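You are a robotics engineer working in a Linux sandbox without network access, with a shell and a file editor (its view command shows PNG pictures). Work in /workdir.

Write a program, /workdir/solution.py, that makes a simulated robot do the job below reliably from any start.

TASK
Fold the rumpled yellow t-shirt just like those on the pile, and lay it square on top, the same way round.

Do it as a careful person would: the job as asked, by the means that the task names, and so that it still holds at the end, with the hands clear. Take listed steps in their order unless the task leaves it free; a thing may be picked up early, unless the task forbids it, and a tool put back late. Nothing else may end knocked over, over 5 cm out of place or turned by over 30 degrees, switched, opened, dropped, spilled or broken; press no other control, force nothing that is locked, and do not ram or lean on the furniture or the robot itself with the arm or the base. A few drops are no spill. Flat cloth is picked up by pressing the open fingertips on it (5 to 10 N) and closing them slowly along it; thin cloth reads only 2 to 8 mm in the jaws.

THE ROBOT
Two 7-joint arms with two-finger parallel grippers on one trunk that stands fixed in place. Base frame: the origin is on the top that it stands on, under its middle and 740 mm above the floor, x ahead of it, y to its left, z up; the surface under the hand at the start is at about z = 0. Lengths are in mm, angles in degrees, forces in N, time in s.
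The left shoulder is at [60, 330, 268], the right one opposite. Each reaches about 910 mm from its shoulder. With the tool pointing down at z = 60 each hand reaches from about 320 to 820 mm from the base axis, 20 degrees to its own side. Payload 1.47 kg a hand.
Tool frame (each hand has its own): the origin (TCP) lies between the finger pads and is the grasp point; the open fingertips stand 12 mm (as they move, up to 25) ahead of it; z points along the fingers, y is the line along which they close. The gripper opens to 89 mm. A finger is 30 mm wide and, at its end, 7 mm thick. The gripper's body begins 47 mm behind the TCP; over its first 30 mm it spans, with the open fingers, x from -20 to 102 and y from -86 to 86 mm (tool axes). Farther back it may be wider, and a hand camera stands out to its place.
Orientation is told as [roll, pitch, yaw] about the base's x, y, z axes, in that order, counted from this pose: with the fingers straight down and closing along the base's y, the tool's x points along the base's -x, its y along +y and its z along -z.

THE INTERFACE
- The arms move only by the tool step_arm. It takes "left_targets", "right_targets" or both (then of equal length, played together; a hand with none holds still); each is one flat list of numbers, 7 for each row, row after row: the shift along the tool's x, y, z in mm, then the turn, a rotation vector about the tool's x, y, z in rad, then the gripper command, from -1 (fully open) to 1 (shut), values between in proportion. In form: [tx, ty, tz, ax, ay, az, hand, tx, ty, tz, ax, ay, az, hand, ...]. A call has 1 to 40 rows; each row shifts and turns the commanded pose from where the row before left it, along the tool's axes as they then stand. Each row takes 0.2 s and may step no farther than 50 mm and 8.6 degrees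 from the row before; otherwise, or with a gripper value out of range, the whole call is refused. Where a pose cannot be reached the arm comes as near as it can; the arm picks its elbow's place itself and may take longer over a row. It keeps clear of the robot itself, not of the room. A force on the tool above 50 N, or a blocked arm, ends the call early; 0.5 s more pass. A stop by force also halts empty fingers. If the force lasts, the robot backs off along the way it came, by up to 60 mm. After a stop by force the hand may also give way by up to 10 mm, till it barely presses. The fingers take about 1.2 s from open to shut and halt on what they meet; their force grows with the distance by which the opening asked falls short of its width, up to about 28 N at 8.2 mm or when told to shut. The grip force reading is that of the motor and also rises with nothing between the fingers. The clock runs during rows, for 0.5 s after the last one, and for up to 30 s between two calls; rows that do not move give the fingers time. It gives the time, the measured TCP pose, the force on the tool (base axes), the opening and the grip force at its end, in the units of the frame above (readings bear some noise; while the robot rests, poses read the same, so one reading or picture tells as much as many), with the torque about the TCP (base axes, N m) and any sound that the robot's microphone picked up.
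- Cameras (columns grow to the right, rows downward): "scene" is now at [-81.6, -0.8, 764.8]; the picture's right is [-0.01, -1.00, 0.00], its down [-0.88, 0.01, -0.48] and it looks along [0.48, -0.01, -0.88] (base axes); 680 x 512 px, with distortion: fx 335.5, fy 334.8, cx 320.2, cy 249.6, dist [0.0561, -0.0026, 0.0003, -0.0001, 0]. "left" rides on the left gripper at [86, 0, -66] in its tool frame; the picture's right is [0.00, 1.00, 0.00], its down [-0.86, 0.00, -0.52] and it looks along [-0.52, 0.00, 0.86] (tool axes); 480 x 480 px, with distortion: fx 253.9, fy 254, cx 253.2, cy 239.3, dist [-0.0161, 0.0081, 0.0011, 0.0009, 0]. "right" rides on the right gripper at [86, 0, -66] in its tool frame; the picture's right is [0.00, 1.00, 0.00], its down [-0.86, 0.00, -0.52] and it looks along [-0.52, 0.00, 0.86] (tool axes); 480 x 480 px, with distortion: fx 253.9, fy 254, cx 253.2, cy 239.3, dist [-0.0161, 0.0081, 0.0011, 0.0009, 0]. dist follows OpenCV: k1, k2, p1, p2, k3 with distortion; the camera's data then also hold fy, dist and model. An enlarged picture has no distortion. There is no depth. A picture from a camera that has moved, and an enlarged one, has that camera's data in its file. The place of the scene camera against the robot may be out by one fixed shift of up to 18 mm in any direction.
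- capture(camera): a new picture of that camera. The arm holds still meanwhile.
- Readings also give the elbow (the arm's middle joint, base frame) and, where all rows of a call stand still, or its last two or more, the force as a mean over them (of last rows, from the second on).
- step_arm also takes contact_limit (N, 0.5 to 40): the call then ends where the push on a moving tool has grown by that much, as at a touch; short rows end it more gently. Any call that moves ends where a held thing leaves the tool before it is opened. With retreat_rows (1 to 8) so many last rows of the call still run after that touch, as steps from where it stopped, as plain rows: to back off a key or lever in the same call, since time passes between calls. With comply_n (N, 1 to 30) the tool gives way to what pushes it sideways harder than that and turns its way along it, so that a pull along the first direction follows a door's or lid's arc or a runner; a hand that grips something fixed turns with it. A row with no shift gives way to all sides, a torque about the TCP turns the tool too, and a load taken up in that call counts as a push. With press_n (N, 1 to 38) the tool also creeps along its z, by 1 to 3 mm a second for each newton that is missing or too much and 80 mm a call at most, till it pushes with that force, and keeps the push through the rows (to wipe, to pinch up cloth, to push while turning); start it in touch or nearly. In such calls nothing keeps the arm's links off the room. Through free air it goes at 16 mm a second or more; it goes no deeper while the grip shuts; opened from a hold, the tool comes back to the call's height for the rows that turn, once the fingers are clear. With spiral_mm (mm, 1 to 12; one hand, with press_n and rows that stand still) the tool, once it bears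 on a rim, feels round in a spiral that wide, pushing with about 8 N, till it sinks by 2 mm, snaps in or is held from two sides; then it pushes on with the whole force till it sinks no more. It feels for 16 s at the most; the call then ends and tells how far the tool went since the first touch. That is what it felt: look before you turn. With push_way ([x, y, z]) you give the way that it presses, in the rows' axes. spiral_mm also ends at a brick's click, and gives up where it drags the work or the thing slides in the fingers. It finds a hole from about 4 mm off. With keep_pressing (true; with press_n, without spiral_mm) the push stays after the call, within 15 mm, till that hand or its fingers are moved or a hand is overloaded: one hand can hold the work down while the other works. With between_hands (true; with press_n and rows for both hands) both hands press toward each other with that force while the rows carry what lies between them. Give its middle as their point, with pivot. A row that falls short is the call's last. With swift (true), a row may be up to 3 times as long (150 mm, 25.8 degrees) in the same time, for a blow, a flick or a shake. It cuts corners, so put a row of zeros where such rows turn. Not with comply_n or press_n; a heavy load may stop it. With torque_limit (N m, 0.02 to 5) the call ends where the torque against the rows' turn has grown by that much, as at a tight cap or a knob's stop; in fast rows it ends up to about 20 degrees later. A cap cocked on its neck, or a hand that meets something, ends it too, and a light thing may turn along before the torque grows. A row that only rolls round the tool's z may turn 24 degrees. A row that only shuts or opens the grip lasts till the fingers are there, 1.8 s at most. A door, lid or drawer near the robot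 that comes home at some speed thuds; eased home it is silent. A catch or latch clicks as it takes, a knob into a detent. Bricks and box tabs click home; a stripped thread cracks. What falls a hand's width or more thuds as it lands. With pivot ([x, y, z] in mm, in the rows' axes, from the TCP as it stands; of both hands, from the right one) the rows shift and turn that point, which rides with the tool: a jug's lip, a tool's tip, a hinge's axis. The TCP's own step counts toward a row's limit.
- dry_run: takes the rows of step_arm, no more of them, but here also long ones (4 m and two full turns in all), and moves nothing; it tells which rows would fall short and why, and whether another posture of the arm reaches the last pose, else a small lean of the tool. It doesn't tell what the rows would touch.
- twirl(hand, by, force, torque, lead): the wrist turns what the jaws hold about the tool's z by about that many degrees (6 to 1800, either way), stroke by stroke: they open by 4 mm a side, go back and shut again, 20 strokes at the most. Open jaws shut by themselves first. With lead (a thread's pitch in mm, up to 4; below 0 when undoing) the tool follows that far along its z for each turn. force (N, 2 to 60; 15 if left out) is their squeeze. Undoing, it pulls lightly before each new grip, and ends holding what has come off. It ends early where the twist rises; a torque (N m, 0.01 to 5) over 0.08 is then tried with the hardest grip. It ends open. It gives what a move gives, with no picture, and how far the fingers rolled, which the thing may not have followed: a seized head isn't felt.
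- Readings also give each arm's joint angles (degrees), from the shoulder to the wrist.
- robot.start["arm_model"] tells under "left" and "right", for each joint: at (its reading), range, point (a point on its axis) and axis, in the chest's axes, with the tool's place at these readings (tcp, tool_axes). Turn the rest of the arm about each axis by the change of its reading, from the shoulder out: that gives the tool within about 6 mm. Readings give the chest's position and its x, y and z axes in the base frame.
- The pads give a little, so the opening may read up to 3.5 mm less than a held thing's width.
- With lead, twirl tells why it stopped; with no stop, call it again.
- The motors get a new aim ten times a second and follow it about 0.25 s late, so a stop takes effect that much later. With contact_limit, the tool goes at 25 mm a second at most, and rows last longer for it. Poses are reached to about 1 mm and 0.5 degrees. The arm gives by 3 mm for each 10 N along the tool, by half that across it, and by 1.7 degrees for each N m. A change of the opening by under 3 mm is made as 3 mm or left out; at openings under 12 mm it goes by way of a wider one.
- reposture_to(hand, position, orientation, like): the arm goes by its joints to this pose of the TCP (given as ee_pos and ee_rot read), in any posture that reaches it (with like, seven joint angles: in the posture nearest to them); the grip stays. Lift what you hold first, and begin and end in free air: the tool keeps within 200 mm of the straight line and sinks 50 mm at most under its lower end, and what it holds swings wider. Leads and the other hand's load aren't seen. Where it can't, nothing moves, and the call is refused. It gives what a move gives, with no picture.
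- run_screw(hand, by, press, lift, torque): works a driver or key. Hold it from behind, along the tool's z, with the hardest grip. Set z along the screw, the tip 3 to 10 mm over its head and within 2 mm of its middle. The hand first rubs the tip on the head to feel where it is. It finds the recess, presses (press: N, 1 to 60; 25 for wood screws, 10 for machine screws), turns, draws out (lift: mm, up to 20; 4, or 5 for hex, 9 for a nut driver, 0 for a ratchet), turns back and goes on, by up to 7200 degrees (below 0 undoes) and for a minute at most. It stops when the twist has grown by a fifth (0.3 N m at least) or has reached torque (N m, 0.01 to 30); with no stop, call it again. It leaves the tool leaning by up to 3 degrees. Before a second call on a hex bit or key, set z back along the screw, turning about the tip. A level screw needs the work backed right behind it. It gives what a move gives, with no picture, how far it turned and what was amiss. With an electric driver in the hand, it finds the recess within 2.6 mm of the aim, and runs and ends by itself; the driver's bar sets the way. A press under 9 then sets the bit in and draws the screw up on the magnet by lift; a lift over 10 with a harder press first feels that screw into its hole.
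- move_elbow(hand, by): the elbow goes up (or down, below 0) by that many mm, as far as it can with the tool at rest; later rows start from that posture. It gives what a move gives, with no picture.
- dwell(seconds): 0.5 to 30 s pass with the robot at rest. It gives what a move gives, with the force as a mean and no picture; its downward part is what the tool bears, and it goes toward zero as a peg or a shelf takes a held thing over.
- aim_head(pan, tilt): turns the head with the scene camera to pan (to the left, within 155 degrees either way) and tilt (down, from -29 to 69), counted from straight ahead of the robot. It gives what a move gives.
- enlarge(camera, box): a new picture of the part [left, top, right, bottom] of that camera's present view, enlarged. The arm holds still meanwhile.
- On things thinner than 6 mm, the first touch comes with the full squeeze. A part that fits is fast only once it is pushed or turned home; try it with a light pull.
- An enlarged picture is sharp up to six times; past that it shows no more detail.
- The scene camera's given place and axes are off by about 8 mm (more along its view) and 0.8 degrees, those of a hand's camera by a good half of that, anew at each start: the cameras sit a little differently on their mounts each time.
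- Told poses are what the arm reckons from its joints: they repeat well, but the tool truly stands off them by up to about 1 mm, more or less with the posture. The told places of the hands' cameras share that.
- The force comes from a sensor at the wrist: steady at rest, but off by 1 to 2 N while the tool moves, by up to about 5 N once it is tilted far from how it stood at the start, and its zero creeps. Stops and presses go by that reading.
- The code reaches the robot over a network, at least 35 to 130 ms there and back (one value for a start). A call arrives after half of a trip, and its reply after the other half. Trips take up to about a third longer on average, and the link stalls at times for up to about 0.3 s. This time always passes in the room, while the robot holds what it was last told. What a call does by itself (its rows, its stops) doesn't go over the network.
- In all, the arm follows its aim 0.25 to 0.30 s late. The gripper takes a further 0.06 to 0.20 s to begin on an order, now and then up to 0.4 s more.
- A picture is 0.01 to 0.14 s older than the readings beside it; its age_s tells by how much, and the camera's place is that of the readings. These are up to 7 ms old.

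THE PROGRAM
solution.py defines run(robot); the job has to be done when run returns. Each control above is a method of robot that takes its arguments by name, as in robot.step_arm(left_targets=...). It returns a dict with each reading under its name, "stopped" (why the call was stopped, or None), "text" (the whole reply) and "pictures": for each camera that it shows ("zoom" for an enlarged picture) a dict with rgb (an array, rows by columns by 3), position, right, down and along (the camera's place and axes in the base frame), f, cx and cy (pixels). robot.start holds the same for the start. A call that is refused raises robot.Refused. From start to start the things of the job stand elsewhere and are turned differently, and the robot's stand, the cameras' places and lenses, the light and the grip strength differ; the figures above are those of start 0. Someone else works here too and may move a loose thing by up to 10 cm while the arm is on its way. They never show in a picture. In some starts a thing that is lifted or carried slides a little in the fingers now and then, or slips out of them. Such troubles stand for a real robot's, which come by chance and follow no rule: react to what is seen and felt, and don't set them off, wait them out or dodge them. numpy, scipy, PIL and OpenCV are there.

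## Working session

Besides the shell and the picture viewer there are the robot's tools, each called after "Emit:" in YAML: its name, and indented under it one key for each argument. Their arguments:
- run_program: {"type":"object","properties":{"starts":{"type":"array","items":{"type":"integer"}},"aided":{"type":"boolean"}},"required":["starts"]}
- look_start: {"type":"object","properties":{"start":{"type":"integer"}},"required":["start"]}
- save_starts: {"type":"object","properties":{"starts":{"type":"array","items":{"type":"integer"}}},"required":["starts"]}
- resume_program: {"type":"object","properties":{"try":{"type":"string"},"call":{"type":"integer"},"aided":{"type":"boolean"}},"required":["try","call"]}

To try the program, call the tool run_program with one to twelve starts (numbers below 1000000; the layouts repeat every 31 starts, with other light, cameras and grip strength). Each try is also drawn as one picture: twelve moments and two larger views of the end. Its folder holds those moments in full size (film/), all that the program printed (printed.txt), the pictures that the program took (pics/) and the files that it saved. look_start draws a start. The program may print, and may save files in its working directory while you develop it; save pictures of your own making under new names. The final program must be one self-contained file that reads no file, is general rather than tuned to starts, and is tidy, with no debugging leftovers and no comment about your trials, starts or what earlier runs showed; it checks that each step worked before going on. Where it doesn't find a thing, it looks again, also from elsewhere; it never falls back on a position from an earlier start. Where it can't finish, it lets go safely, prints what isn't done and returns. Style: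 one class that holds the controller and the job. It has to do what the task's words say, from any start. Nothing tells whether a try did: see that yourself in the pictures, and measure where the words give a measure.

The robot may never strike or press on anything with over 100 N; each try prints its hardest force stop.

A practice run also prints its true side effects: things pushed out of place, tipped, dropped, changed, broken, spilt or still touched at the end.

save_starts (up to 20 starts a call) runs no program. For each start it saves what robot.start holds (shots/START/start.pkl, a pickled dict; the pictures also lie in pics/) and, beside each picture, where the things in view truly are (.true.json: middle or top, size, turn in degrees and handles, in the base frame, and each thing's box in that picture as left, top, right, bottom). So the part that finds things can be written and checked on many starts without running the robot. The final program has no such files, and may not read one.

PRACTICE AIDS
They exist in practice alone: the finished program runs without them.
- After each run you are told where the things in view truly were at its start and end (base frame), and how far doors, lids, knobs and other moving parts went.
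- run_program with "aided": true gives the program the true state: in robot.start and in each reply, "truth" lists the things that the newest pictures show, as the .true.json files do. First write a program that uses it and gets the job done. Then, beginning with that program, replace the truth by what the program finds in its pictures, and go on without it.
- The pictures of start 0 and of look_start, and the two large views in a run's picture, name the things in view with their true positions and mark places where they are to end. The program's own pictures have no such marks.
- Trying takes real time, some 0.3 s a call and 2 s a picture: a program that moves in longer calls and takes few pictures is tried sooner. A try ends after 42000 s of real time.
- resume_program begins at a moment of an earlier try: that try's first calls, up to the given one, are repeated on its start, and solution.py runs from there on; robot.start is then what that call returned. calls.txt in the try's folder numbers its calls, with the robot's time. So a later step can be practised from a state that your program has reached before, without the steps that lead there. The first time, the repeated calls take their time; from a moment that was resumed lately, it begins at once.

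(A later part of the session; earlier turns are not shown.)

```bash
cd /workdir/dev; sed -n 305,420p core.py
```

```text
        axes = np.array([picture["right"], picture["down"], picture["along"]], float)
        axes = axes @ Rotation.from_rotvec(error[3:]).as_matrix().T
        seen = (np.asarray(points, float) - picture["position"] - error[:3]) @ axes.T
        depth = np.maximum(seen[..., 2], 1.0)
        x, y = np.clip(seen[..., 0] / depth, -1.8, 1.8), np.clip(seen[..., 1] / depth, -1.8, 1.8)
        if picture.get("dist") is not None:
            k1, k2, p1, p2, k3 = picture["dist"]
            r = x * x + y * y
            gain = 1 + r * (k1 + r * (k2 + r * k3))
            x, y = (x * gain + 2 * p1 * x * y + p2 * (r + 2 * x * x),
                    y * gain + 2 * p2 * x * y + p1 * (r + 2 * y * y))
        return np.stack([picture["f"] * x + picture["cx"], picture.get("fy", picture["f"]) * y + picture["cy"]], -1)

    def resample(self, picture, points, error=None):
        pixels = self.project(picture, points, error).astype(np.float32)
        return cv2.remap(picture["rgb"], pixels[..., 0], pixels[..., 1], cv2.INTER_LINEAR)

    def capture(self):
        self.scene = self.robot.capture(camera="scene")["pictures"]["scene"]
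        return self.scene

    def aim(self, pan):
        self.reading = self.robot.aim_head(pan=pan, tilt=HEAD_TILT)
        return self.capture()

    def zoom(self, points):
        """An enlarged picture that takes in these points."""
        pixels = self.project(self.scene, points).reshape(-1, 2)
        size = np.array(self.scene["rgb"].shape[1::-1])
        low = np.clip(pixels.min(0), 0, size - 60)
        high = np.clip(pixels.max(0), low + 60, size)
        picture = self.robot.enlarge(camera="scene", box=np.r_[low, high].astype(int).tolist())["pictures"]["zoom"]
        self.note("zoom")
        return picture

    def plan_view(self, picture, z=4.0):
        """The picture laid out on the level at height z; rows run along x, columns along y."""
        return self.resample(picture, at_height(self.grid, z))

    def shadow(self, points, z):
        """Where the scene camera sees points against the level at height z."""
        eye = np.asarray(self.scene["position"]) + self.camera_error[:3]
        points = np.asarray(points, float)
        return eye[:2] + (points[..., :2] - eye[:2]) * (eye[2] - z) / (eye[2] - points[..., 2:3])

    @staticmethod
    def lookup(plan, points):
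        cells = (np.asarray(points, float) - PLAN_CORNER) / CELL
        return ndimage.map_coordinates(plan, cells.reshape(-1, 2).T, output=float, order=1,
                                       mode="nearest").reshape(cells.shape[:-1])

    @staticmethod
    def fill(polygon):
        mask = np.zeros(PLAN_SHAPE, np.uint8)
        cells = (np.asarray(polygon) - PLAN_CORNER)[:, ::-1] / CELL
        return cv2.fillPoly(mask, [np.round(cells * 16).astype(np.int32)], 1, shift=4) > 0

    @staticmethod
    def hull(points):
        return cv2.convexHull(np.asarray(points, np.float32))[:, 0].astype(float)

    @staticmethod
    def inside_by(mask):
        """Distance to the edge of a mask, positive inside."""
        inside, outside = (cv2.distanceTransform(m.astype(np.uint8), cv2.DIST_L2, 5) for m in (mask, ~mask))
        return np.clip(CELL * (inside - outside) - np.where(mask, 0.5, -0.5) * CELL, -2000, 2000)

    @staticmethod
    def largest(mask):
        labels, count = ndimage.label(mask)
        return labels == 1 + np.argmax(np.bincount(labels.ravel(), minlength=2)[1:]) if count else mask

    @staticmethod
    def despeckled(mask):
        return cv2.morphologyEx(mask.astype(np.uint8), cv2.MORPH_OPEN, np.ones((3, 3), np.uint8)) > 0

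    def hugged(self, mask, cloth):
        """The part of a mask that lies in the holes and narrow bays of the cloth."""
        return self.despeckled(mask & (self.inside_by(self.inside_by(cloth) > -60) > 52))

    def find_fingertips(self, hand, picture):
        """The pixel at which the end of the shut, black fingers shows, or None."""
        position, turn = self.measured(hand)
        across, ahead = np.meshgrid(np.arange(-75.0, 76), np.arange(-75.0, 76), indexing="ij")
        frame = turn.as_matrix()
        points = position + across[..., None] * frame[:, 0] + (ahead + TIP)[..., None] * frame[:, 2]
        light = np.log(self.resample(picture, points).max(-1).astype(np.float32) + 25)
        u, v = np.meshgrid(np.arange(-24, 25), np.arange(-26, 11), indexing="ij")
        finger = np.clip(np.maximum(np.abs(u) - 15, v) + 0.5, 0, 1).astype(np.float32)
        match = cv2.matchTemplate(light, finger, cv2.TM_CCOEFF_NORMED)
        row, column = np.unravel_index(np.argmax(match), match.shape)
        self.note("fingertip", hand, match.max(), row + 24 - 75, column + 26 - 75)
        if match.max() < 0.75:
            return None
        return position + TIP * frame[:, 2], self.project(picture, points[row + 24, column + 26])

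    def calibrate(self):
        """Show the fingertips to the scene camera and correct its place and aim by them."""
        sights = []
        for x, y, z in ((420, 230, 150), (325, 125, 140), (430, 90, 130)):
            poses = {}
            for hand in HANDS:
                position = np.array([x, y * SIDE[hand], z], float)
                ray = position - self.scene["position"]
                ray /= length(ray)
                inward = np.r_[unit(-70 * SIDE[hand]), 0.0]
                fingers = inward - ray * (inward @ ray)
                fingers /= length(fingers)
                lean = unit(bearing(fingers)) * np.degrees(np.arccos(-fingers[2]))
                upright = Rotation.from_rotvec(np.radians([-lean[1], lean[0], 0]))
                heading = wrap(2 * bearing(upright.apply(np.cross(ray, fingers)))) / 2
                poses[hand] = np.r_[position, heading, lean, 0]
            self.move(poses, 110)
            picture = self.zoom([poses[hand][:3] + [d, d, 0] for hand in HANDS for d in (-90, 90)])
            sights += [(picture, *sight) for hand in HANDS if (sight := self.find_fingertips(hand, picture))]
        if len(sights) < 2:
```

```bash
cd /workdir/dev; sed -n 1,420p job.py
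```

```text
    def edges(self, cloth, shirt, stations):
        """The cloth's edges at each distance along a frame: the left one under 1, the right one under -1."""
        across = np.arange(-500, 501.0)
        points = np.stack(np.meshgrid(stations, across, indexing="ij"), -1)
        inside = self.lookup(cloth, placed(points, shirt[:2], shirt[2])) > 0.5
        return {1: across[::-1][inside[:, ::-1].argmax(1)] * inside.any(1), -1: across[inside.argmax(1)] * inside.any(1)}

    def ends(self, cloth, shirt, offsets):
        """The cloth's ends at each distance to the left of a frame: the far one under 1, the near one under -1."""
        return self.edges(cloth, shirt - [0, 0, 90], -np.asarray(offsets))

    def daisy_place(self, daisy, shirt, height):
        """Where on the shirt its daisy shows, if it lies at that height; None unless most of it does."""
        if daisy.sum() * CELL ** 2 < 0.6 * DAISY_AREA:
            return None
        return local(self.shadow(at_height(self.grid[daisy].mean(0), 4.0), height), shirt[:2], shirt[2])

    def hem_corner(self, cloth, shirt, side):
        """The tip and direction of the cloth's corner at one end of the hem."""
        points = local(self.outline(cloth), shirt[:2], shirt[2])
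        score = points @ unit(135 * side) - 2 * np.maximum(length(points - SHIRT_SIDE[0] * side) - 70, 0)
        return placed(points[score > score.max() - 3].mean(0), shirt[:2], shirt[2]), shirt[2] + 135 * side

    def sleeve(self, cloth, shirt, side):
        """The tip and direction of the outermost cloth that can be pinched on one side, at the sleeves' level."""
        places = self.grid[self.inside_by(cloth) > 20]
        points = local(places, shirt[:2], shirt[2])
        score = (side * points[:, 1] - 0.02 * (points[:, 0] - SLEEVE) ** 2
                 - 4 * np.maximum(55 - self.lookup(self.from_pile, places), 0))
        direction = shirt[2] + 90 * side
        return places[score.argmax()] + 20 * unit(direction), direction

    def free_tips(self, cloth):
        """The tips of the cloth that are in plain sight and away from the hands."""
        hidden = self.hidden()
        return [tip for tip in self.tips(cloth) if not self.lookup(hidden, tip[0] + 10 * unit(tip[1]))
                and all(length(tip[0] - self.pose[hand][:2]) > 70 for hand in HANDS if self.holds(hand))]

    def find_hem(self, cloth, holder=None):
        """Seek a straight edge of the hem's length between free square corners, else between one and the holder.

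        Returns the corner (tip, direction) that each hand has to take for both to hold the hem, or None.
        """
        depth, hidden = self.inside_by(cloth), self.hidden()
        square = [tip[:2] for tip in self.free_tips(cloth) if tip[2] < 120]
        free = [(a[0], b[0], 308, dict(zip(HANDS, sorted((a, b), key=lambda tip: -tip[0][1]))))
                for a, b in itertools.combinations(square, 2)]
        held = [(tip[0], self.pose[holder][:2], 284, {OTHER[holder]: tip}) for tip in square if holder]

        def flaw(edge):
            a, b, expected, corners = edge
            between = np.linspace(a, b, 21)[2:-2]
            astray = np.abs(self.lookup(depth, between)) * (self.lookup(hidden, between) < 0.5)
            skew = max(abs(abs(wrap(direction - bearing(a + b - 2 * tip))) - 133) for tip, direction in corners.values())
            flaws = np.array([abs(length(b - a) - expected) / 32, astray.max() / 17, skew / 23])
            self.note("hem?", a, b.round(), flaws.round(2))
            return 0.8 * flaws.max() + 0.2 * flaws.mean()

        for edges in (free, held):
            least, best = min(((flaw(edge), edge[3]) for edge in edges), key=lambda pair: pair[0], default=(1, None))
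            if least < 1:
                return best
        return None

    def look(self, around):
        """Masks of the shirt and its daisy, from an enlarged picture that takes in the given points of the table."""
        picture = self.zoom(at_height(self.hull(around)[:, None] + 90 * unit(np.arange(0, 360, 45)), 0.0))
        cloth, daisy = self.see_shirt(picture)
        self.note("look", picture)
        if cloth.sum() * CELL ** 2 < 12000:
            raise Lost("the shirt is not where it was laid")
        return cloth, daisy

    def search(self, find):
        """What find(picture) gives; where that is None, it is tried with the head and the empty hands turned aside."""
        found = find(self.capture())
        if found is None:
            for pan, y in ((-25, 160), (25, 160), (0, 560)):
                self.move({hand: self.goal(hand, [340, y * SIDE[hand]]) for hand in HANDS}, 80)
                found = find(self.aim(pan))
                if found is not None:
                    break
            self.move({hand: self.parked(hand) for hand in HANDS}, 80)
            self.aim(0)
        return found

    def see_heap(self, picture):
        """The mask of the shirt, wherever on the table it lies, or None."""
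        cloth, _ = self.see_shirt(picture)
        return self.look(self.grid[cloth])[0] if cloth.sum() * CELL ** 2 > 14000 else None

    def see_pile(self, picture):
        rough = self.find_pile(picture, PILE_TOP)
        if rough is None:
            return None
        picture = self.zoom(at_height(rough[:2] + 200 * unit(np.arange(0, 360, 45)), PILE_TOP))
        self.note("pile picture", picture)
        return self.find_pile(picture, PILE_TOP)

    def locate_pile(self):
        """Find the pile, also after it has been moved, and map the room round it."""
        pile = self.search(self.see_pile)
        if pile is None:
            raise GiveUp("the pile is not in sight") if self.pile is None else Lost("the pile is covered")
        self.pile = pile
        self.map_room()

    def watch_pile(self):
        """Follow the pile if someone has moved it."""
        picture = self.capture()
        rough = self.find_pile(picture, PILE_TOP)
        if rough is not None and length(rough[:2] - self.pile[:2]) > 25:
            pile = self.see_pile(picture)
            if pile is not None:
                self.pile = pile
                self.map_room()

    # -------------------------------------------------------------- planning
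    # A frame is [x, y, direction]. Cloth that is laid out trails from the frame's origin along its
    # direction. Its way is 1 if the left hand is on the frame's left, else -1.

    def map_room(self):
        """Maps of how much room there is for cloth and for each hand, on the table and high above it."""
        self.from_pile = -self.inside_by(self.fill(placed(FOLDED_OUTLINE * PILE_SIZE, self.pile[:2], self.pile[2])))
        from_post = length(self.grid - [30, 0])
        radius = {hand: length(self.grid - SHOULDER[hand]) for hand in HANDS}
        self.clear = np.minimum.reduce([self.from_pile - 20, from_post - 70, radius["left"] - 80, radius["right"] - 80,
                                        self.grid[..., 0] - 60])
        self.room = np.minimum.reduce([self.clear, self.table + 5, -self.inside_by(self.pile_shadow(4.0, 10))])
        for hand in HANDS:
            self.aloft[hand] = np.minimum.reduce([radius[OTHER[hand]] - 210, from_post - 135, radius[hand] - 165,
                                                  0.6 * (790 - radius[hand]), self.grid[..., 0] - 100])
            self.ease[hand] = np.minimum.reduce([self.aloft[hand], self.from_pile - 55, self.table - 15])
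        self.way = min((1, -1), key=lambda way: max(
            length(placed([0, 50 * way * SIDE[hand]], self.pile[:2], self.pile[2]) - SHOULDER[hand]) for hand in HANDS))
        self.stage = self.place_to_drape(480, 280, 1)

    @staticmethod
    def arms_apart(points):
        """How far apart the arms are, seen from above, with the hands at these points; negative if they cross."""
        gaps, crossed = [], True
        for hand in HANDS:
            reach = points[hand] - SHOULDER[hand]
            other = local(points[OTHER[hand]], SHOULDER[hand], bearing(reach))
            gaps.append(np.hypot(np.maximum(other[..., 0] - length(reach), 0), other[..., 1]))
            crossed = crossed & (SIDE[hand] * other[..., 1] > 0)
        return np.minimum(*gaps) * np.where(crossed, -1, 1)

    def best_place(self, liked, turns, margins):
        """The frame, facing liked plus one of the turns, that leaves the most room; and what its lack of room costs.

        margins(at, apart) lists the margins. at(map, points) is the map's least value at points of the
        frame, and apart(points) is the room between the arms with each hand at its point.
        """
        origins = self.grid[100:420:6, 160:641:6].reshape(-1, 2)
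        best = None
        for turn in turns:
            def at(plan, points):
                cells = np.round((placed(points, origins[:, None], liked + turn) - PLAN_CORNER) / CELL).astype(int)
                return plan[tuple(np.clip(cells[..., i], 0, PLAN_SHAPE[i] - 1) for i in (0, 1))].min(-1)

            def apart(points):
                return self.arms_apart({hand: placed(points[hand], origins, liked + turn) for hand in HANDS}) - 110

            values = np.array(margins(at, apart))
            cost = (np.maximum(45 - values, 0) ** 2 + 6 * np.minimum(values, 0) ** 2).sum(0)
            cost += 0.01 * origins[:, 1] ** 2 + 0.5 * turn ** 2
            i = np.argmin(cost)
            if best is None or cost[i] < best[1]:
                best = np.r_[origins[i], liked + turn], cost[i], values[:, i]
        self.note("place", best[0], round(best[1]), best[2].round())
        return best[:2]

    def place_to_draw(self, hand):
        """Where one hand can drag the hanging shirt out, from the frame's origin along its direction."""
        from_other = length(self.grid - self.parked(OTHER[hand])[:2]) - 190
        return self.best_place(90 * SIDE[hand], np.arange(-60, 61, 15), lambda at, apart: [
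            at(self.room, [[x, y] for x in (-30, 100, 200) for y in (-100, 100)]), at(self.clear, [[300, 0]]) + 25,
            at(self.aloft[hand], [[0, 0]]) - 70, at(self.aloft[hand], [[DRAW, 0]]) - 30, at(from_other, [[0, 0]]),
            at(self.ease[OTHER[hand]], [[40, -60], [40, 60]]) - 30, apart({hand: [DRAW, 0], OTHER[hand]: [60, 0]})])[0]

    def place_to_drape(self, width, drop, way):
        """Where the hands can lay the stretched shirt out that way and reach its trailing corners."""
        side = {hand: way * SIDE[hand] * width / 2 for hand in HANDS}
        return self.best_place(90 - 90 * way, np.arange(-40, 41, 10), lambda at, apart: [
            at(self.room, cover([[0, width / 2], [drop, width / 3], [drop, -width / 3], [0, -width / 2]])),
            *(at(self.ease[hand], [[0, side[hand]]]) - 10 for hand in HANDS),
            *(at(self.ease[hand], [[drop - 20, 0.6 * side[hand]]]) for hand in HANDS),
            *(apart({hand: [0, side[hand]], OTHER[hand]: [drop - 20, 0.45 * side[hand]]}) for hand in HANDS),
            *(at(self.aloft[hand], [[drop + 50, side[hand]]]) + 20 for hand in HANDS)])[0]

    def place_to_swap(self, way):
        """Where, and on what bend, the hem can be put down so that either hand reaches either of its corners."""
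        def place(liked):
            def margins(at, apart):
                values = [at(self.room, cover([[0, 150], [130, 150], [130, -150], [0, -150]])),
                          at(self.clear, [[SWAP_RUN - 80, y] for y in (-120, 0, 120)]) + 20]
                for x, line, plan in ((14, 90 * way, self.ease), (14, -90 * way, self.ease),
                                      (SWAP_RUN, 90 * way + bend, self.aloft)):
                    points = {hand: [x, 0] + 145 * SIDE[hand] * unit(line) for hand in HANDS}
                    values += [apart(points), *(at(plan[hand], [points[hand]]) for hand in HANDS)]
                return values

            bend = wrap(90 - liked - 90 * way) / 2
            return *self.best_place(liked, np.arange(-24, 25, 6), margins), bend

        frame, _, bend = min(place(90), place(-90), key=lambda choice: choice[1])
        return frame, bend

    def place_to_fold(self, start, end):
        """Where the shirt can be laid flat and folded, its collar the same way as the pile's.

        The hands that lay it come down from start to end, as counted from its hem.
        """
        def margins(at, apart):
            values = [at(self.room, cover(SHIRT * [1, 0.9])), at(self.room, SHIRT) + 15,
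                      at(self.clear, [[470, t] for t in (-170, 0, 170)]) + 25,
                      at(self.clear, [[s, t] for s in CREASE_ENDS for t in (-195, 195)]) + 10]
            for hand in HANDS:
                side = self.way * SIDE[hand]
                values += [at(self.ease[hand], [[end, 145 * side], [CROSS_CREASE, 57 * side]]),
                           at(self.aloft[hand], [[start, 145 * side]]) + 20]
                ends = [{one: [s, SIDE_CREASE * side] for one, s in zip(order, CREASE_ENDS)}
                        for order in (HANDS, HANDS[::-1])]
                values.append(np.maximum(*(np.minimum.reduce([
                    apart(points), *(at(self.ease[one], [[s, t], [s, -0.7 * t]]) for one, (s, t) in points.items())])
                    for points in ends)))
            return values

        return self.best_place(90 - 90 * self.way, np.arange(-64, 65, 8), margins)[0]

    # -------------------------------------------------------------- handling

    def headings(self, hand, point, direction):
        """The headings at which the jaws close across direction and both fingertips meet the table."""
        arm = bearing(point - SHOULDER[hand])
        lean = length(self.reach_lean(hand, np.r_[point, TIP, 0, 0, 0]))
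        slack = np.degrees(np.arcsin(min(1, 5 / max(lean, 1))))
        twists = wrap(direction - arm + np.array([0, 180]))
        twists += np.clip(wrap(2 * twists) / 2, -slack, slack) - wrap(2 * twists) / 2
        return [arm + twist for twist in twists if abs(twist) < TWIST + 12]

    def facing(self, hand, point, direction, start=None):
        """The heading, reached by the shorter turn, at which the held corner points in direction."""
        heading = (self.pose[hand] if start is None else start)[3]
        arm = bearing(np.asarray(point) - SHOULDER[hand])
        return np.clip(heading + wrap(direction - self.outward[hand] - heading), arm - TWIST, arm + TWIST)

    def tip_pose(self, hand, point, height, heading, lean=(0, 0), opening=0):
        """The pose that brings the fingertips to a point and height."""
        pose = np.r_[point, height + TIP, heading, lean, opening]
        for _ in range(2):
            pose[:3] = np.r_[point, height] - TIP * self.attitude(hand, pose[None])[0].apply([0, 0, 1])
        return pose

    def grip_pose(self, hand, point, heading, lean=(0, 0), level=0):
        """The pose in which the open fingertips stand just over cloth that lies on a level."""
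        return self.tip_pose(hand, point, level + 6 + 0.27 * length(lean), heading, lean, PINCH)

    def backed(self, hand, pose, by):
        """A pose with the hand drawn back along its fingers."""
        position = pose[:3] - by * self.attitude(hand, pose[None])[0].apply([0, 0, 1])
        return np.r_[position, pose[3:]]

    def ranked(self, options):
        """All pairings of the hands' possible paths, as (cost, paths), first those that suit the arms best.

        Each hand's options are (how much it is disliked, path).
        """
        def rated(hand, dislike, path):
            wound = max(abs(self.twist(hand, pose)) for pose in path)
            balls = np.array([self.arm_balls(hand, pose) for pose in path])
            cost = (dislike + 0.2 * wound + 4 * max(wound - TWIST, 0) + 0.06 * abs(path[0][3] - self.pose[hand][3])
                    + 4 * max(40 - self.lookup(self.aloft[hand], path[0][:2]), 0)
                    + 2.5 * max(18 - min(map(self.wrist_bend, balls)), 0))
            return cost, path, balls

        choices = []
        for left, right in itertools.product(*([rated(hand, *option) for option in options.get(hand, [(0, [self.pose[hand]])])]
                                               for hand in HANDS)):
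            gaps = self.clearance(left[2], right[2])
            cost = left[0] + right[0] + max(25 - gaps.min(), 0) + 4 * np.maximum(5 - gaps, 0).sum()
            choices.append((cost, {hand: option[1] for hand, option in zip(HANDS, (left, right)) if hand in options}))
        return sorted(choices, key=lambda choice: choice[0])

    def handiest(self, options):
        """The hand and path that suit best, of the options(hand) that each hand has for working alone."""
        choices = [self.ranked({hand: options(hand)})[0] for hand in HANDS]
        (hand, path), = min(choices, key=lambda choice: choice[0])[1].items()
        return hand, path

    def in_reach(self, choices):
        """The first of the ranked paths that a dry run finds free, if possible with room to draw back from it."""
        for back, (_, paths) in itertools.product((DRAW_BACK, 0), choices[:14]):
            if self.reachable({hand: [self.goal(hand, z=path[0][2] + 75, start=path[0]), *path,
                                      self.backed(hand, path[-1], back)] for hand, path in paths.items()}):
                return paths
        return choices[0][1]

    def approach(self, poses):
        """Bring empty hands down to their poses from above."""
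        paths = {}
        for hand, pose in poses.items():
            hover = pose[2] + 75
            paths[hand] = [self.clear_of_cloth(hand, hover), self.goal(hand, z=hover, start=pose),
                           self.goal(hand, z=pose[2] + 14, start=pose), pose]
        self.travel(paths, [60, 100, 36, 14])

    def pinch(self, poses):
        """Set the open fingertips on the cloth, press, and close them slowly along it."""
        try:
            self.approach(poses)
        except Lost:
            self.park(list(poses))
            self.approach(poses)
        for _ in range(3):
            rows = {hand: [self.goal(hand, z=self.pose[hand][2] - 0.2 * (i % 2 == 0), opening=share * self.pose[hand][6])
                           for i, share in enumerate((1, 1, 0.8, 0.6, 0.4, 0.2, 0, 0, 0))] for hand in poses}
            if not self.move(rows, press_n=7):
                break
            for hand in poses:
                self.pose[hand][6] = self.reading[hand + "_gripper_width"]
        for hand in poses:
            self.pose[hand][6] = 0

    def grasp(self, paths):
        """Pinch the cloth where the hands' paths begin."""
        self.pinch({hand: path[0] for hand, path in paths.items()})
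        if not all(self.holds(hand) for hand in paths):
            raise Lost("a pinch caught nothing")

    def clear_of_cloth(self, hand, z):
        """The pose at which a hand is at least at height z, and no nearer to its arm's base than is safe there."""
        offset = self.pose[hand][:2] - SHOULDER[hand]
        point = SHOULDER[hand] + offset * max(1, 175 / length(offset))
        return self.goal(hand, point, max(z, self.pose[hand][2]))

    def carry(self, paths, steps=46):
        """A move at whose end these hands still have to hold the shirt."""
        self.travel(paths, steps, 35)
        if not all(self.holds(hand) for hand in paths):
            raise Lost("the shirt slipped out of the fingers")

    def release(self, hands=HANDS):
        self.move({hand: self.goal(hand, opening=45) for hand in hands})

    def withdraw(self, opening):
        """Open the leaning hands a little and draw them back along their fingers, so that the fold stays put."""
        rise = {hand: opening / 2 * np.sin(np.radians(length(self.pose[hand][4:6]))) for hand in HANDS}
        self.move({hand: [self.goal(hand, z=self.pose[hand][2] + share * rise[hand], opening=opening)
                          for share in (0.5, 1, 1.01)] for hand in HANDS})
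        self.move({hand: self.backed(hand, self.pose[hand], DRAW_BACK) for hand in HANDS}, 20)
        self.park()

    def raise_hand(self, hand):
        """Bring a hand that is stuck low up into free air, by the first way that is open to its arm."""
        for shift, share in itertools.product(([0, 0], [60, 0], [40, 60], [40, -60]), (1, 0)):
            pose = self.pose[hand]
            if pose[2] > 190:
                return
            goal = self.goal(hand, placed(shift, pose[:2], bearing(pose[:2] - SHOULDER[hand])), 230, lean=share * pose[4:6])
            if self.reachable({hand: goal}):
                self.move({hand: goal})

    def park(self, hands=HANDS):
        options = {hand: [] for hand in hands}
        for hand, rise, share in itertools.product(hands, (100, 50), (1, 0.4)):
            lifted = self.clear_of_cloth(hand, min(max(self.pose[hand][2] + rise, 125), 250))
            lifted[4:6] *= share
            options[hand].append((6 - 0.05 * rise - share, np.linspace(lifted, self.parked(hand), 6)))
        paths = self.ranked(options)[0][1]
        self.move({hand: path[[0, -1]] for hand, path in paths.items()}, [50, 110])
        for hand in 2 * hands:
            self.raise_hand(hand)
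        for hand in hands:
            joints = self.reading[hand + "_joint angles"]
            if max(abs(joints[0]), abs(joints[2])) > 50 or length(self.pose[hand][:3] - self.parked(hand)[:3]) > 30:
                self.set_posture(hand)

    def put_down(self):
        """Lay whatever is held on the free part of the table and take the hands away."""
        holding = [hand for hand in HANDS if self.holds(hand)]
        if any(self.pose[hand][2] > 60 for hand in holding):
            frame, run, width = self.stage, (260, 60), np.clip(self.span(), 130, 300)
            if len(holding) == 1:
                frame, run, width = self.place_to_draw(holding[0]), (0, 190), 0
                self.release([OTHER[holding[0]]])
                self.park([OTHER[holding[0]]])
            self.move({hand: [self.clear_of_cloth(hand, 330)] + [
                self.goal(hand, placed([x, SIDE[hand] * width / 2], frame[:2], frame[2]), z, lean=(0, 0))
                for x, z in zip(run, (max(self.pose[hand][2], 330), 70))] for hand in holding})
        self.release()
        self.park()

    # ------------------------------------------------------------- spreading

    def take_corners(self, corners, inset=20, level=0):
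        """Pinch a corner (tip, direction) with each given hand.

        The splay, by which the corners point behind the line between the hands, is kept from then on, so that
        the cloth is not twisted. A hand that takes one alone leaves its wrist room for the opposite splay.
        """
        points = {hand: corners[hand][0] if hand in corners else self.pose[hand][:2] for hand in HANDS}
        paired = all(hand in corners or self.holds(hand) for hand in HANDS)
        aside = {hand: wrap(direction - bearing(tip - points[OTHER[hand]])) * paired
                 for hand, (tip, direction) in corners.items()}
        self.splay = np.clip(np.mean([SIDE[hand] * aside[hand] for hand in corners]), -SPLAY, SPLAY)
        splays = (self.splay, -self.splay) if len(corners) == 1 else (self.splay,)
        options = {}
        for hand, (tip, direction) in corners.items():
            turn = wrap(90 * SIDE[hand] - direction + aside[hand]) - aside[hand]
            point = tip - inset * unit(direction)
            options[hand] = [(lean, [self.grip_pose(hand, point, heading, -lean * unit(direction), level)] + [
                self.goal(hand, [450, 150 * SIDE[hand]], 500, heading + turn + SIDE[hand] * splay, (0, 0))
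                for splay in splays]) for heading in self.headings(hand, point, direction) for lean in (0, 20)]
        cost, paths = self.ranked(options)[0]
        self.note("take", {hand: np.round(path[0]).tolist() for hand, path in paths.items()}, round(cost))
        for hand, path in paths.items():
            self.outward[hand] = corners[hand][1] - path[0][3]
```

```bash
cd /workdir/dev; sed -n 420,817p job.py
```

```text
            self.outward[hand] = corners[hand][1] - path[0][3]
        self.pinch({hand: path[0] for hand, path in paths.items()})
        weak = [hand for hand in corners if self.reading[hand + "_gripper_width"] < FIRM_GRIP]
        if weak:
            self.release(weak)
            self.grasp({hand: [self.goal(hand, paths[hand][0][:2] - 14 * unit(corners[hand][1]), start=paths[hand][0])]
                        for hand in weak})

    def take_hem(self, cloth, shirt):
        """Pinch the hem's corners of the laid shirt, each with the hand that has to hold it for the last lay."""
        self.take_corners({hand: self.hem_corner(cloth, shirt, self.way * SIDE[hand]) for hand in HANDS})

    def take_shoulders(self, cloth, shirt):
        """Pinch the laid shirt where its shoulders meet its sleeves."""
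        corners = {}
        for hand in HANDS:
            side = self.way * SIDE[hand]
            end = np.clip(self.ends(cloth, shirt, [side * SHOULDER_TIP[1]])[1][0], SHOULDER_TIP[0] - 20, SHOULDER_TIP[0] + 8)
            corners[hand] = placed([end, side * SHOULDER_TIP[1]], shirt[:2], shirt[2]), shirt[2] + 45 * side
        self.take_corners(corners, 26)

    def take_tip(self):
        """Pinch the sharpest tip of the crumpled shirt. Returns the hand that holds it."""
        self.watch_pile()
        if self.over_pile and self.see_heap(self.scene) is None:
            self.take_off_pile()
        cloth = self.search(self.see_heap)
        if cloth is None:
            raise GiveUp("the shirt is not in sight")
        choices = [(angle + 0.5 * max(30 - self.lookup(self.ease[hand], tip), 0) + 0.05 * length(tip - SHOULDER[hand]),
                    hand, tip, direction) for tip, direction, angle in self.tips(cloth) for hand in HANDS
                   if self.lookup(self.ease[hand], tip) > -45]
        if not choices:
            raise GiveUp("no corner of the shirt is within reach")
        _, hand, tip, direction = min(choices, key=lambda choice: choice[0])
        self.take_corners({hand: (tip, direction)}, 23)
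        return hand

    def take_off_pile(self):
        """Lift the shirt off the pile, each time by another part, and put it down on the table."""
        tip = placed(next(self.pile_grips), self.pile[:2], self.pile[2])
        hand = max(HANDS, key=lambda hand: min(self.lookup(self.aloft[hand], tip), 40) - 0.02 * length(tip - SHOULDER[hand]))
        self.take_corners({hand: (tip, bearing(tip - SHOULDER[hand]))}, 0, self.pile[3] + 16)
        self.carry({hand: self.clear_of_cloth(hand, 400)})
        self.put_down()
        self.over_pile = False
        self.locate_pile()

    def draw_out(self, hand):
        """Hang the shirt from one hand, drag its lower end over the table and pinch that with the other."""
        *start, direction = self.place_to_draw(hand)
        top = self.goal(hand, start, 560, self.facing(hand, start, direction), (0, 0))
        self.carry({hand: [self.clear_of_cloth(hand, 240), top]}, 60)
        self.over_pile = False
        self.carry({hand: [self.goal(hand, placed([x, 0], start, direction), z) for x, z in ((15, 490), (DRAW, 250))]}, 36)
        cloth, _ = self.look(placed([[x, y] for x in (-60, DRAW) for y in (-120, 120)], start, direction))
        tips = self.tips(cloth)
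        if not tips:
            raise Lost("the shirt's lower end does not show")
        self.take_corners({OTHER[hand]: min(tips, key=lambda tip: tip[0] @ unit(direction) + 0.3 * tip[2])[:2]}, 23)

    def pair(self, middle, z, line, width, start=None):
        """Poses of both hands, width apart on a line that runs from the right hand to the left."""
        poses = {}
        for hand in HANDS:
            point, last = middle + SIDE[hand] * width / 2 * unit(line), start and start[hand]
            heading = self.facing(hand, point, line - 90 + SIDE[hand] * (90 + self.splay), last)
            poses[hand] = self.goal(hand, point, z, heading, (0, 0))
        return poses

    def span(self):
        return length(self.measured("left")[0] - self.measured("right")[0])

    def swing(self, middle, z, line, width):
        """Poses that take both hands, width apart, to a line in three even stages."""
        left, right = (self.pose[hand][:3] for hand in HANDS)
        first = np.r_[(left + right)[:2] / 2, max(left[2], right[2], 110), bearing(left - right)]
        last = np.r_[middle, z, 90 + wrap(line - 90)]
        first[3] = 90 + wrap(first[3] - 90)
        stages = []
        for share in (0.33, 0.67, 1):
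            x, y, z, line = first + share * (last - first)
            stages.append(self.pair(np.array([x, y]), z, line, width, stages[-1] if stages else None))
        return stages

    def hold_up(self):
        """Lift the shirt by both hands and draw it taut. Returns how far it hangs and the way that lays it face up."""
        middle, line = placed([200, 0], self.stage[:2], self.stage[2]), self.stage[2] + 90
        stages = [{hand: self.clear_of_cloth(hand, 70) for hand in HANDS}]
        stages += self.swing(middle, 520, line, max(self.span() - 15, 230))
        self.carry({hand: [poses[hand] for poses in stages] for hand in HANDS}, [46, 70, 80, 70])
        self.move(self.pair(middle, 520, line, 570), 5, contact_limit=3)
        if not all(self.holds(hand) for hand in HANDS):
            raise Lost("the shirt slipped out of the fingers")
        drop, face_near = self.see_hanging()
        return drop, -1 if face_near else 1

    def lay(self, frame, way, drop, run, bend=0):
        """Drag the hanging shirt down over the table, from run ahead of the frame's origin back to it.

        The line between the hands starts turned by bend.
        """
        width, line = self.span() - 8, frame[2] + 90 * way
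        stages = self.swing(placed([run, 0], frame[:2], frame[2]), max(drop + 70, 380), line + bend, width)
        for x, z in ((run, drop + 20), (170, 180), (35, TIP + 24), (0, TIP + 11)):
            stages.append(self.pair(placed([x, 0], frame[:2], frame[2]), z, line + bend * x / run, width, stages[-1]))
        for poses, hand in itertools.product(stages[:5], HANDS):
            poses[hand][4] = -np.clip(0.16 * (260 - min(pose[0] for pose in poses.values())), 0, 26)
        self.carry({hand: [poses[hand] for poses in stages] for hand in HANDS}, [60, 60, 55, 40, 34, 34, 20])

    def drape(self, way, drop, holder):
        """Lay the stretched shirt out that way and take its hem if that shows, else the tip that trails farthest.

        The holder is a hand that may keep its corner for the hem. Returns the hand that took such a tip, if any.
        """
        drop = np.clip(drop, 240, 450)
        frame = self.place_to_drape(self.span(), drop - 30, way)
        self.lay(frame, way, drop, drop + 40)
        cloth, _ = self.look(placed([[x, y] for x in (0, 340) for y in (-240, 240)], frame[:2], frame[2]))
        if corners := self.find_hem(cloth, holder):
            self.release(list(corners))
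            self.take_corners(corners)
            return None
        tips = self.free_tips(cloth)
        if not tips:
            raise Lost("no corner of the shirt lies free")
        tip = max(tips, key=lambda tip: local(tip[0], frame[:2], frame[2])[0] - 0.7 * tip[2])
        hand = min(HANDS, key=lambda hand: length(tip[0] - self.pose[hand][:2]))
        self.release([hand])
        self.take_corners({hand: tip[:2]}, 23)
        return hand

    def lay_out(self, frame, way, start, end, bend=0):
        """Lay the shirt out in a frame and let go. Returns its mask and that of its daisy.

        The hands come down from start to end, as counted from its hem.
        """
        ahead = 1 if start > end else -1
        held = np.r_[placed([end, 0], frame[:2], frame[2]), frame[2] + 90 - 90 * ahead]
        self.lay(held, ahead * way, SHIRT_DROP if start > end else SHIRT_DROP - 40, abs(start - end), bend)
        self.release()
        self.park()
        self.watch_pile()
        return self.look(placed(SHIRT, frame[:2], frame[2]))

    def swap_hands(self, way):
        """Put the hem down crosswise and hold it up again, each of its corners in the other hand."""
        frame, bend = self.place_to_swap(way)
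        self.take_hem(self.lay_out(frame, way, 14 + SWAP_RUN, 14, bend)[0], frame)
        self.hold_up()

    def lay_flat(self):
        """Lay the shirt out by its hem; while that helps, lay it again by its shoulders and its hem in turn.

        Returns its mask and frame once it lies flat and face up; else the hands take its sleeves.
        """
        by_hem = True
        for lays in range(4):
            start, end = BY_HEM if by_hem else BY_SHOULDERS
            frame = self.place_to_fold(start, end)
            cloth, daisy = self.lay_out(frame, self.way, start, end)
            shirt, matched = self.match_shirt(cloth, frame)
            sides = self.edges(cloth, shirt, np.arange(110.0, 231, 15))
            width = (sides[1] - sides[-1]).min()
            hem = self.ends(cloth, shirt, [-SIDE_CREASE, SIDE_CREASE])[-1].max()
            place = self.daisy_place(daisy, shirt, 4.0)
            astray = np.inf if place is None else length(place - [DAISY, 0])
            self.note("flat", shirt.round(), round(matched, 2), width, hem, daisy.sum() * CELL ** 2, place, by_hem)
            if astray < 16 and matched > 0.78 - 0.03 * lays and width > 292 - 4 * lays and hem < 32 + 8 * lays:
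                return cloth, shirt
            face_down = daisy.sum() * CELL ** 2 < 0.2 * DAISY_AREA and matched > 0.65 and width > 270
            if lays == 3 or not (face_down or (astray < 36 and width > 250)):
                break
            by_hem = face_down or not by_hem
            (self.take_hem if by_hem else self.take_shoulders)(cloth, shirt)
            self.hold_up()
            if face_down:
                self.swap_hands(-self.way)
        self.take_corners({hand: self.sleeve(cloth, frame, self.way * SIDE[hand]) for hand in HANDS})
        return None

    def spread(self):
        """Change grips until the hands hold the hem, and lay the shirt flat, face up. Returns its mask and frame.

        Each drape runs the other way than the one before, so the corner taken last is not turned over.
        """
        self.draw_out(self.take_tip())
        trail, holder = 1, None
        for _ in range(GRIPS):
            drop, way = self.hold_up()
            if 240 < self.span() < 356 and drop > 345:
                if way != self.way:
                    self.swap_hands(way)
                if flat := self.lay_flat():
                    return flat
                trail, holder, drop = -self.way, None, self.hold_up()[0]
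            trail, holder = -trail, self.drape(trail, drop, holder)
        raise Lost("the shirt does not come to lie flat")

    # --------------------------------------------------------------- folding

    def tuck_side(self, cloth, shirt, side, crease):
        """Lift one side by the ends of its crease, swing it under and lay the crease back. Returns the new masks."""
        hem = self.ends(cloth, shirt, crease[0] + [-25, 25])[-1].max()
        shoulder = self.ends(cloth, shirt, crease[1] + [-22, 22])[1].min()
        stations = np.clip([hem + 14, shoulder - 8], [10, 360], [80, CREASE_ENDS[1]])
        ends = placed(np.c_[stations, np.interp(stations, CREASE_ENDS, crease)], shirt[:2], shirt[2])
        inward = shirt[2] - 90 * side
        far, high, beyond = TUCKS[side]
        arc = ((30, 30, 0), (0.7 * far, 0.76 * high, 0), (far, high, 0), (70 - beyond, 58, 0.5), (14 - beyond, 14, 1))
        choices = []
        for order in (HANDS, HANDS[::-1]):
            options = {}
            for hand, point, stretch in zip(order, ends, (-4, 4)):
                taut = point + stretch * unit(shirt[2])
                options[hand] = [(45 - lean[0] + 0.4 * abs(lean[1]), [self.grip_pose(hand, point, heading)] + [
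                    self.tip_pose(hand, taut + x * unit(inward), z, heading, share * placed(lean, 0, inward))
                    for x, z, share in arc]) for heading in self.headings(hand, point, shirt[2]) for lean in TUCK_LEANS]
            choices += self.ranked(options)[:3]
        paths = self.in_reach(sorted(choices, key=lambda choice: choice[0]))
        self.note("tuck", side, stations, crease.round())
        self.grasp(paths)
        self.carry({hand: path[1:4] for hand, path in paths.items()}, 30)
        self.carry({hand: path[4:] for hand, path in paths.items()}, 22)
        self.withdraw(24)
        return self.look(placed(SHIRT, shirt[:2], shirt[2]))

    def folded_edge(self, cloth, shirt, side):
        """Where a folded side runs at the two ends of its crease."""
        stations = np.arange(70.0, 371, 20)
        edge = self.edges(cloth, shirt, stations)[side]
        line = np.polyfit(stations, edge, 1)
        self.note("edge", side, edge.astype(int).tolist(), np.polyval(line, CREASE_ENDS).round())
        if np.abs(edge - np.polyval(line, stations)).max() > 14 or np.abs(side * edge - 88).max() > 42:
            raise Lost("a side did not go under")
        return np.polyval(line, CREASE_ENDS)

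    def tuck_sides(self, cloth, shirt):
        """Fold both sides under. Returns the frame of the strip that is left, at its cross crease, and its width."""
        cloth, daisy = self.tuck_side(cloth, shirt, 1, np.full(2, SIDE_CREASE))
        left, place = self.folded_edge(cloth, shirt, 1), self.daisy_place(daisy, shirt, 10.0)
        half = SIDE_CREASE + 6 if place is None else np.interp(place[0], CREASE_ENDS, left) - place[1]
        crease = left - np.clip(half, 78, 94) - SIDE_CREASE + [0, CREASE_TAPER]
        cloth, daisy = self.tuck_side(cloth, shirt, -1, crease)
        left, right = (self.folded_edge(cloth, shirt, side) for side in (1, -1))
        hem, collar = placed(np.c_[CREASE_ENDS, (left + right) / 2], shirt[:2], shirt[2])
        strip = np.r_[hem, shirt[2] + wrap(bearing(collar - hem) - shirt[2])]
        place = self.daisy_place(daisy, strip, 16.0)
        self.note("strip", strip.round(1), (left - right).round(), round(half), place, daisy.sum() * CELL ** 2,
                  np.percentile(local(self.grid[cloth], hem, strip[2])[:, 0], [0.1, 99.95]).round())
        if place is None or abs(place[1]) > 18 or np.abs(left - right - STRIP_WIDTH).max() > 26:
            raise Lost("the folded sides did not leave an even strip")
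        if self.ends(cloth, strip, np.arange(-70, 71, 5))[1].max() < place[0] + 122:
            raise Lost("the collar is turned over")
        return np.r_[placed([place[0] - DAISY + CROSS_CREASE, 0], hem, strip[2]), strip[2]], (left - right).mean()

    def rolled(self, hand, path, strip):
        """How far a hand has rolled outward about the strip's length since its pinch, at each stage of the landing."""
        leans = path[:, 4:6] + self.reach_lean(hand, path)
        first, last = local(leans[0], 0, strip[2]), local(leans[-len(LANDING):], 0, self.pile[2])
        return self.way * SIDE[hand] * (first[1] - last[:, 1])

    def stack_paths(self, hand, strip, width):
        """The options for a hand to lift the strip by its cross crease and draw it, doubled, onto the pile.

        The wider the strip, the farther the hand rolls; where it falls short of that, the side beyond it bulges.
        """
        roll = CROSS_ROLL + np.clip(0.5 * (width - STRIP_WIDTH), -6, 4)
        side = self.way * SIDE[hand]
        across = side * (width / 2 - CROSS_GRIP)
        point = placed([0, across], strip[:2], strip[2])
        top = self.pile[3]
        pile = np.r_[self.pile[:2], strip[2] + wrap(self.pile[2] - strip[2])]
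        above = np.r_[placed([LANDING[0][0], 0], pile[:2], pile[2]), pile[2]]
        stages = [(strip, 0, 50, 0), (strip, 0, top + 245, 0)]
        stages += [(strip + share * (above - strip), 0, top + 250, 0) for share in (0.33, 0.67, 1)]
        stages += [(pile, x, top + z, share) for x, z, share in LANDING]
        options = []
        for heading, spread, last in itertools.product(self.headings(hand, point, strip[2] + 90), (2, 12, 20, 28, 36, 44),
                                                       (35, 20, 5, -10, -25)):
            path = [self.grip_pose(hand, point, heading, placed([0, -side * spread], 0, strip[2]))]
            for frame, x, z, share in stages:
                lean = placed([share * last, -side * (spread + roll)], 0, frame[2])
                path.append(self.tip_pose(hand, placed([x, across + 2 * side], frame[:2], frame[2]), z,
                                          heading + frame[2] - strip[2], lean))
            path = np.array(path)
            tilts = local(path[[0, -1], 4:6] + self.reach_lean(hand, path[[0, -1]]), 0, np.array([strip[2], pile[2]]))[:, 0]
            options.append((3.5 * np.abs(self.rolled(hand, path, strip) - roll).max() + 4 * abs(tilts[0]) + abs(spread - 12)
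                            + 0.6 * (35 - tilts[1]) + 0.3 * abs(last - tilts[1]), path))
        return options

    def pat(self):
        """Press the laid shirt down with the open fingertips, where its folded sleeves lift it."""
        points = placed([[ahead, 0] for ahead in PATS], self.pile[:2], self.pile[2])
        hand, path = self.handiest(lambda hand: [
            (0.03 * length(points[0] - SHOULDER[hand]),
             [self.tip_pose(hand, point, self.pile[3] + rise, heading, opening=80) for point in points for rise in (65, 0)])
            for heading in self.headings(hand, points[0], self.pile[2])])
        for above, below in zip(path[::2], path[1::2]):
            self.move({hand: above}, 80)
            self.move({hand: below}, 12, contact_limit=7)
            self.move({hand: above}, 30)
        self.park([hand])

    def stack(self, strip, width):
        """Fold the strip in half by lifting it at its middle, lay it on the pile and see that it lies well."""
        self.locate_pile()
        bare = self.survey(self.pile[3])
        paths = self.in_reach(self.ranked({hand: self.stack_paths(hand, strip, width) for hand in HANDS}))
        uneven = sum(self.way * SIDE[hand] * self.rolled(hand, path, strip).mean() for hand, path in paths.items())
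        self.note("rolled", round(width), {hand: self.rolled(hand, path, strip).round() for hand, path in paths.items()})
        for path in paths.values():
            path[-len(LANDING) - 1:, :2] += np.clip(0.6 * uneven, -7, 7) * unit(self.pile[2] + 90)
        self.grasp(paths)
        self.over_pile = True
        self.carry({hand: path[1:7] for hand, path in paths.items()}, [30, 40, 36, 36, 30, 20])
        self.note("carried")
        self.carry({hand: path[7:] for hand, path in paths.items()}, 22)
        self.withdraw(30)
        self.pat()
        self.compare(bare, self.survey(self.pile[3] + LAID_HEIGHT))

    # -------------------------------------------------------------- checking

    def overlook(self):
        """A picture from a hand's camera held straight over the pile."""
        def options(hand):
            for heading in bearing(self.pile[:2] - SHOULDER[hand]) + np.array([0, -50, 50, -95, 95]):
                pose = np.r_[self.pile[:2], 340, heading, 15 * unit(heading), OPEN]
                for _ in range(3):
                    pose[:3] = np.r_[self.pile[:2], 430] - self.attitude(hand, pose[None])[0].apply(HAND_CAMERA)
                yield 4 * length(self.reach_lean(hand, pose)), [pose]

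        hand, path = self.handiest(options)
        self.move({hand: path}, 110)
        picture = self.robot.capture(camera=hand)["pictures"][hand]
        self.note("pile picture", picture)
        self.move({hand: self.parked(hand)}, 110)
        return picture

    def survey(self, height):
        """How far the cloth at that height reaches along each of the pile's four sides, and where its daisy lies."""
        plan = self.resample(self.overlook(), at_height(self.grid, height), np.zeros(6))
        near = (self.from_pile < 90) & (plan.max(-1) > 0)
        yellow, white, heart = self.colours(plan, self.wood_colour(plan, near & (self.from_pile > 30) & (self.table > 60)))
        cloth = self.despeckled(yellow & near)
        daisy = self.largest(self.hugged((white | heart) & near, cloth))
        cloth = self.largest(cv2.dilate(daisy.astype(np.uint8), np.ones((5, 5), np.uint8)).astype(bool) | cloth)
        sides = self.edges(cloth, self.pile[:3], np.arange(-130.0, 131, 2))
        ends = self.ends(cloth, self.pile[:3], np.arange(-110.0, 111, 2))
        reach = np.array([np.percentile(profile, [60, 99]) for profile in (ends[1], -ends[-1], sides[1], -sides[-1])])
        points = local(self.grid[daisy], self.pile[:2], self.pile[2])
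        self.note("survey", reach.round().tolist(), len(points) * CELL ** 2, points.sum(0) / max(len(points), 1))
        return reach, points

    def compare(self, bare, laid):
        """See from the surveys before and after that the shirt lies square on the pile, as neat as those under it."""
        overhang, jut = (laid[0] - bare[0])[:, 1], (laid[0] @ [-1, 1])[1:]
        if len(laid[1]) * CELL ** 2 < 0.8 * DAISY_AREA:
            raise Lost("the shirt's front does not lie smooth on top")
        shift = laid[1].mean(0) - (bare[1].mean(0) if len(bare[1]) else [-DAISY_OFFSET, 0])
        self.note("laid", overhang.round(), jut.round(), shift.round())
        if overhang.max() > 20 or np.abs(overhang.reshape(2, 2).sum(1)).max() > 22 or (np.abs(shift) > [26, 20]).any():
            raise Lost("the shirt does not lie square on the pile")
        if jut.max() > 15:
            raise Lost("cloth sticks out of the pile")

    # ------------------------------------------------------------------- job

    def prepare(self):
        for hand in HANDS:
            self.set_posture(hand)
        self.aim(0)
        self.calibrate()
        self.move({hand: self.parked(hand) for hand in HANDS}, 110)
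        self.find_table(self.capture())
        self.locate_pile()

    def work(self):
        self.prepare()
        for _ in range(ATTEMPTS):
            try:
                self.stack(*self.tuck_sides(*self.spread()))
                return
            except Lost as trouble:
                print(f"Starting over: {trouble}.")
                self.put_down()
            if self.reading["clock"] > LAST_START:
                break
        raise GiveUp("it could not be folded neatly")

    def run(self):
        try:
            self.work()
        except (GiveUp, self.robot.Refused) as reason:
            print(f"The shirt is not folded on the pile: {reason}.")
            if any(self.holds(hand) for hand in self.pose):
                self.put_down()
```

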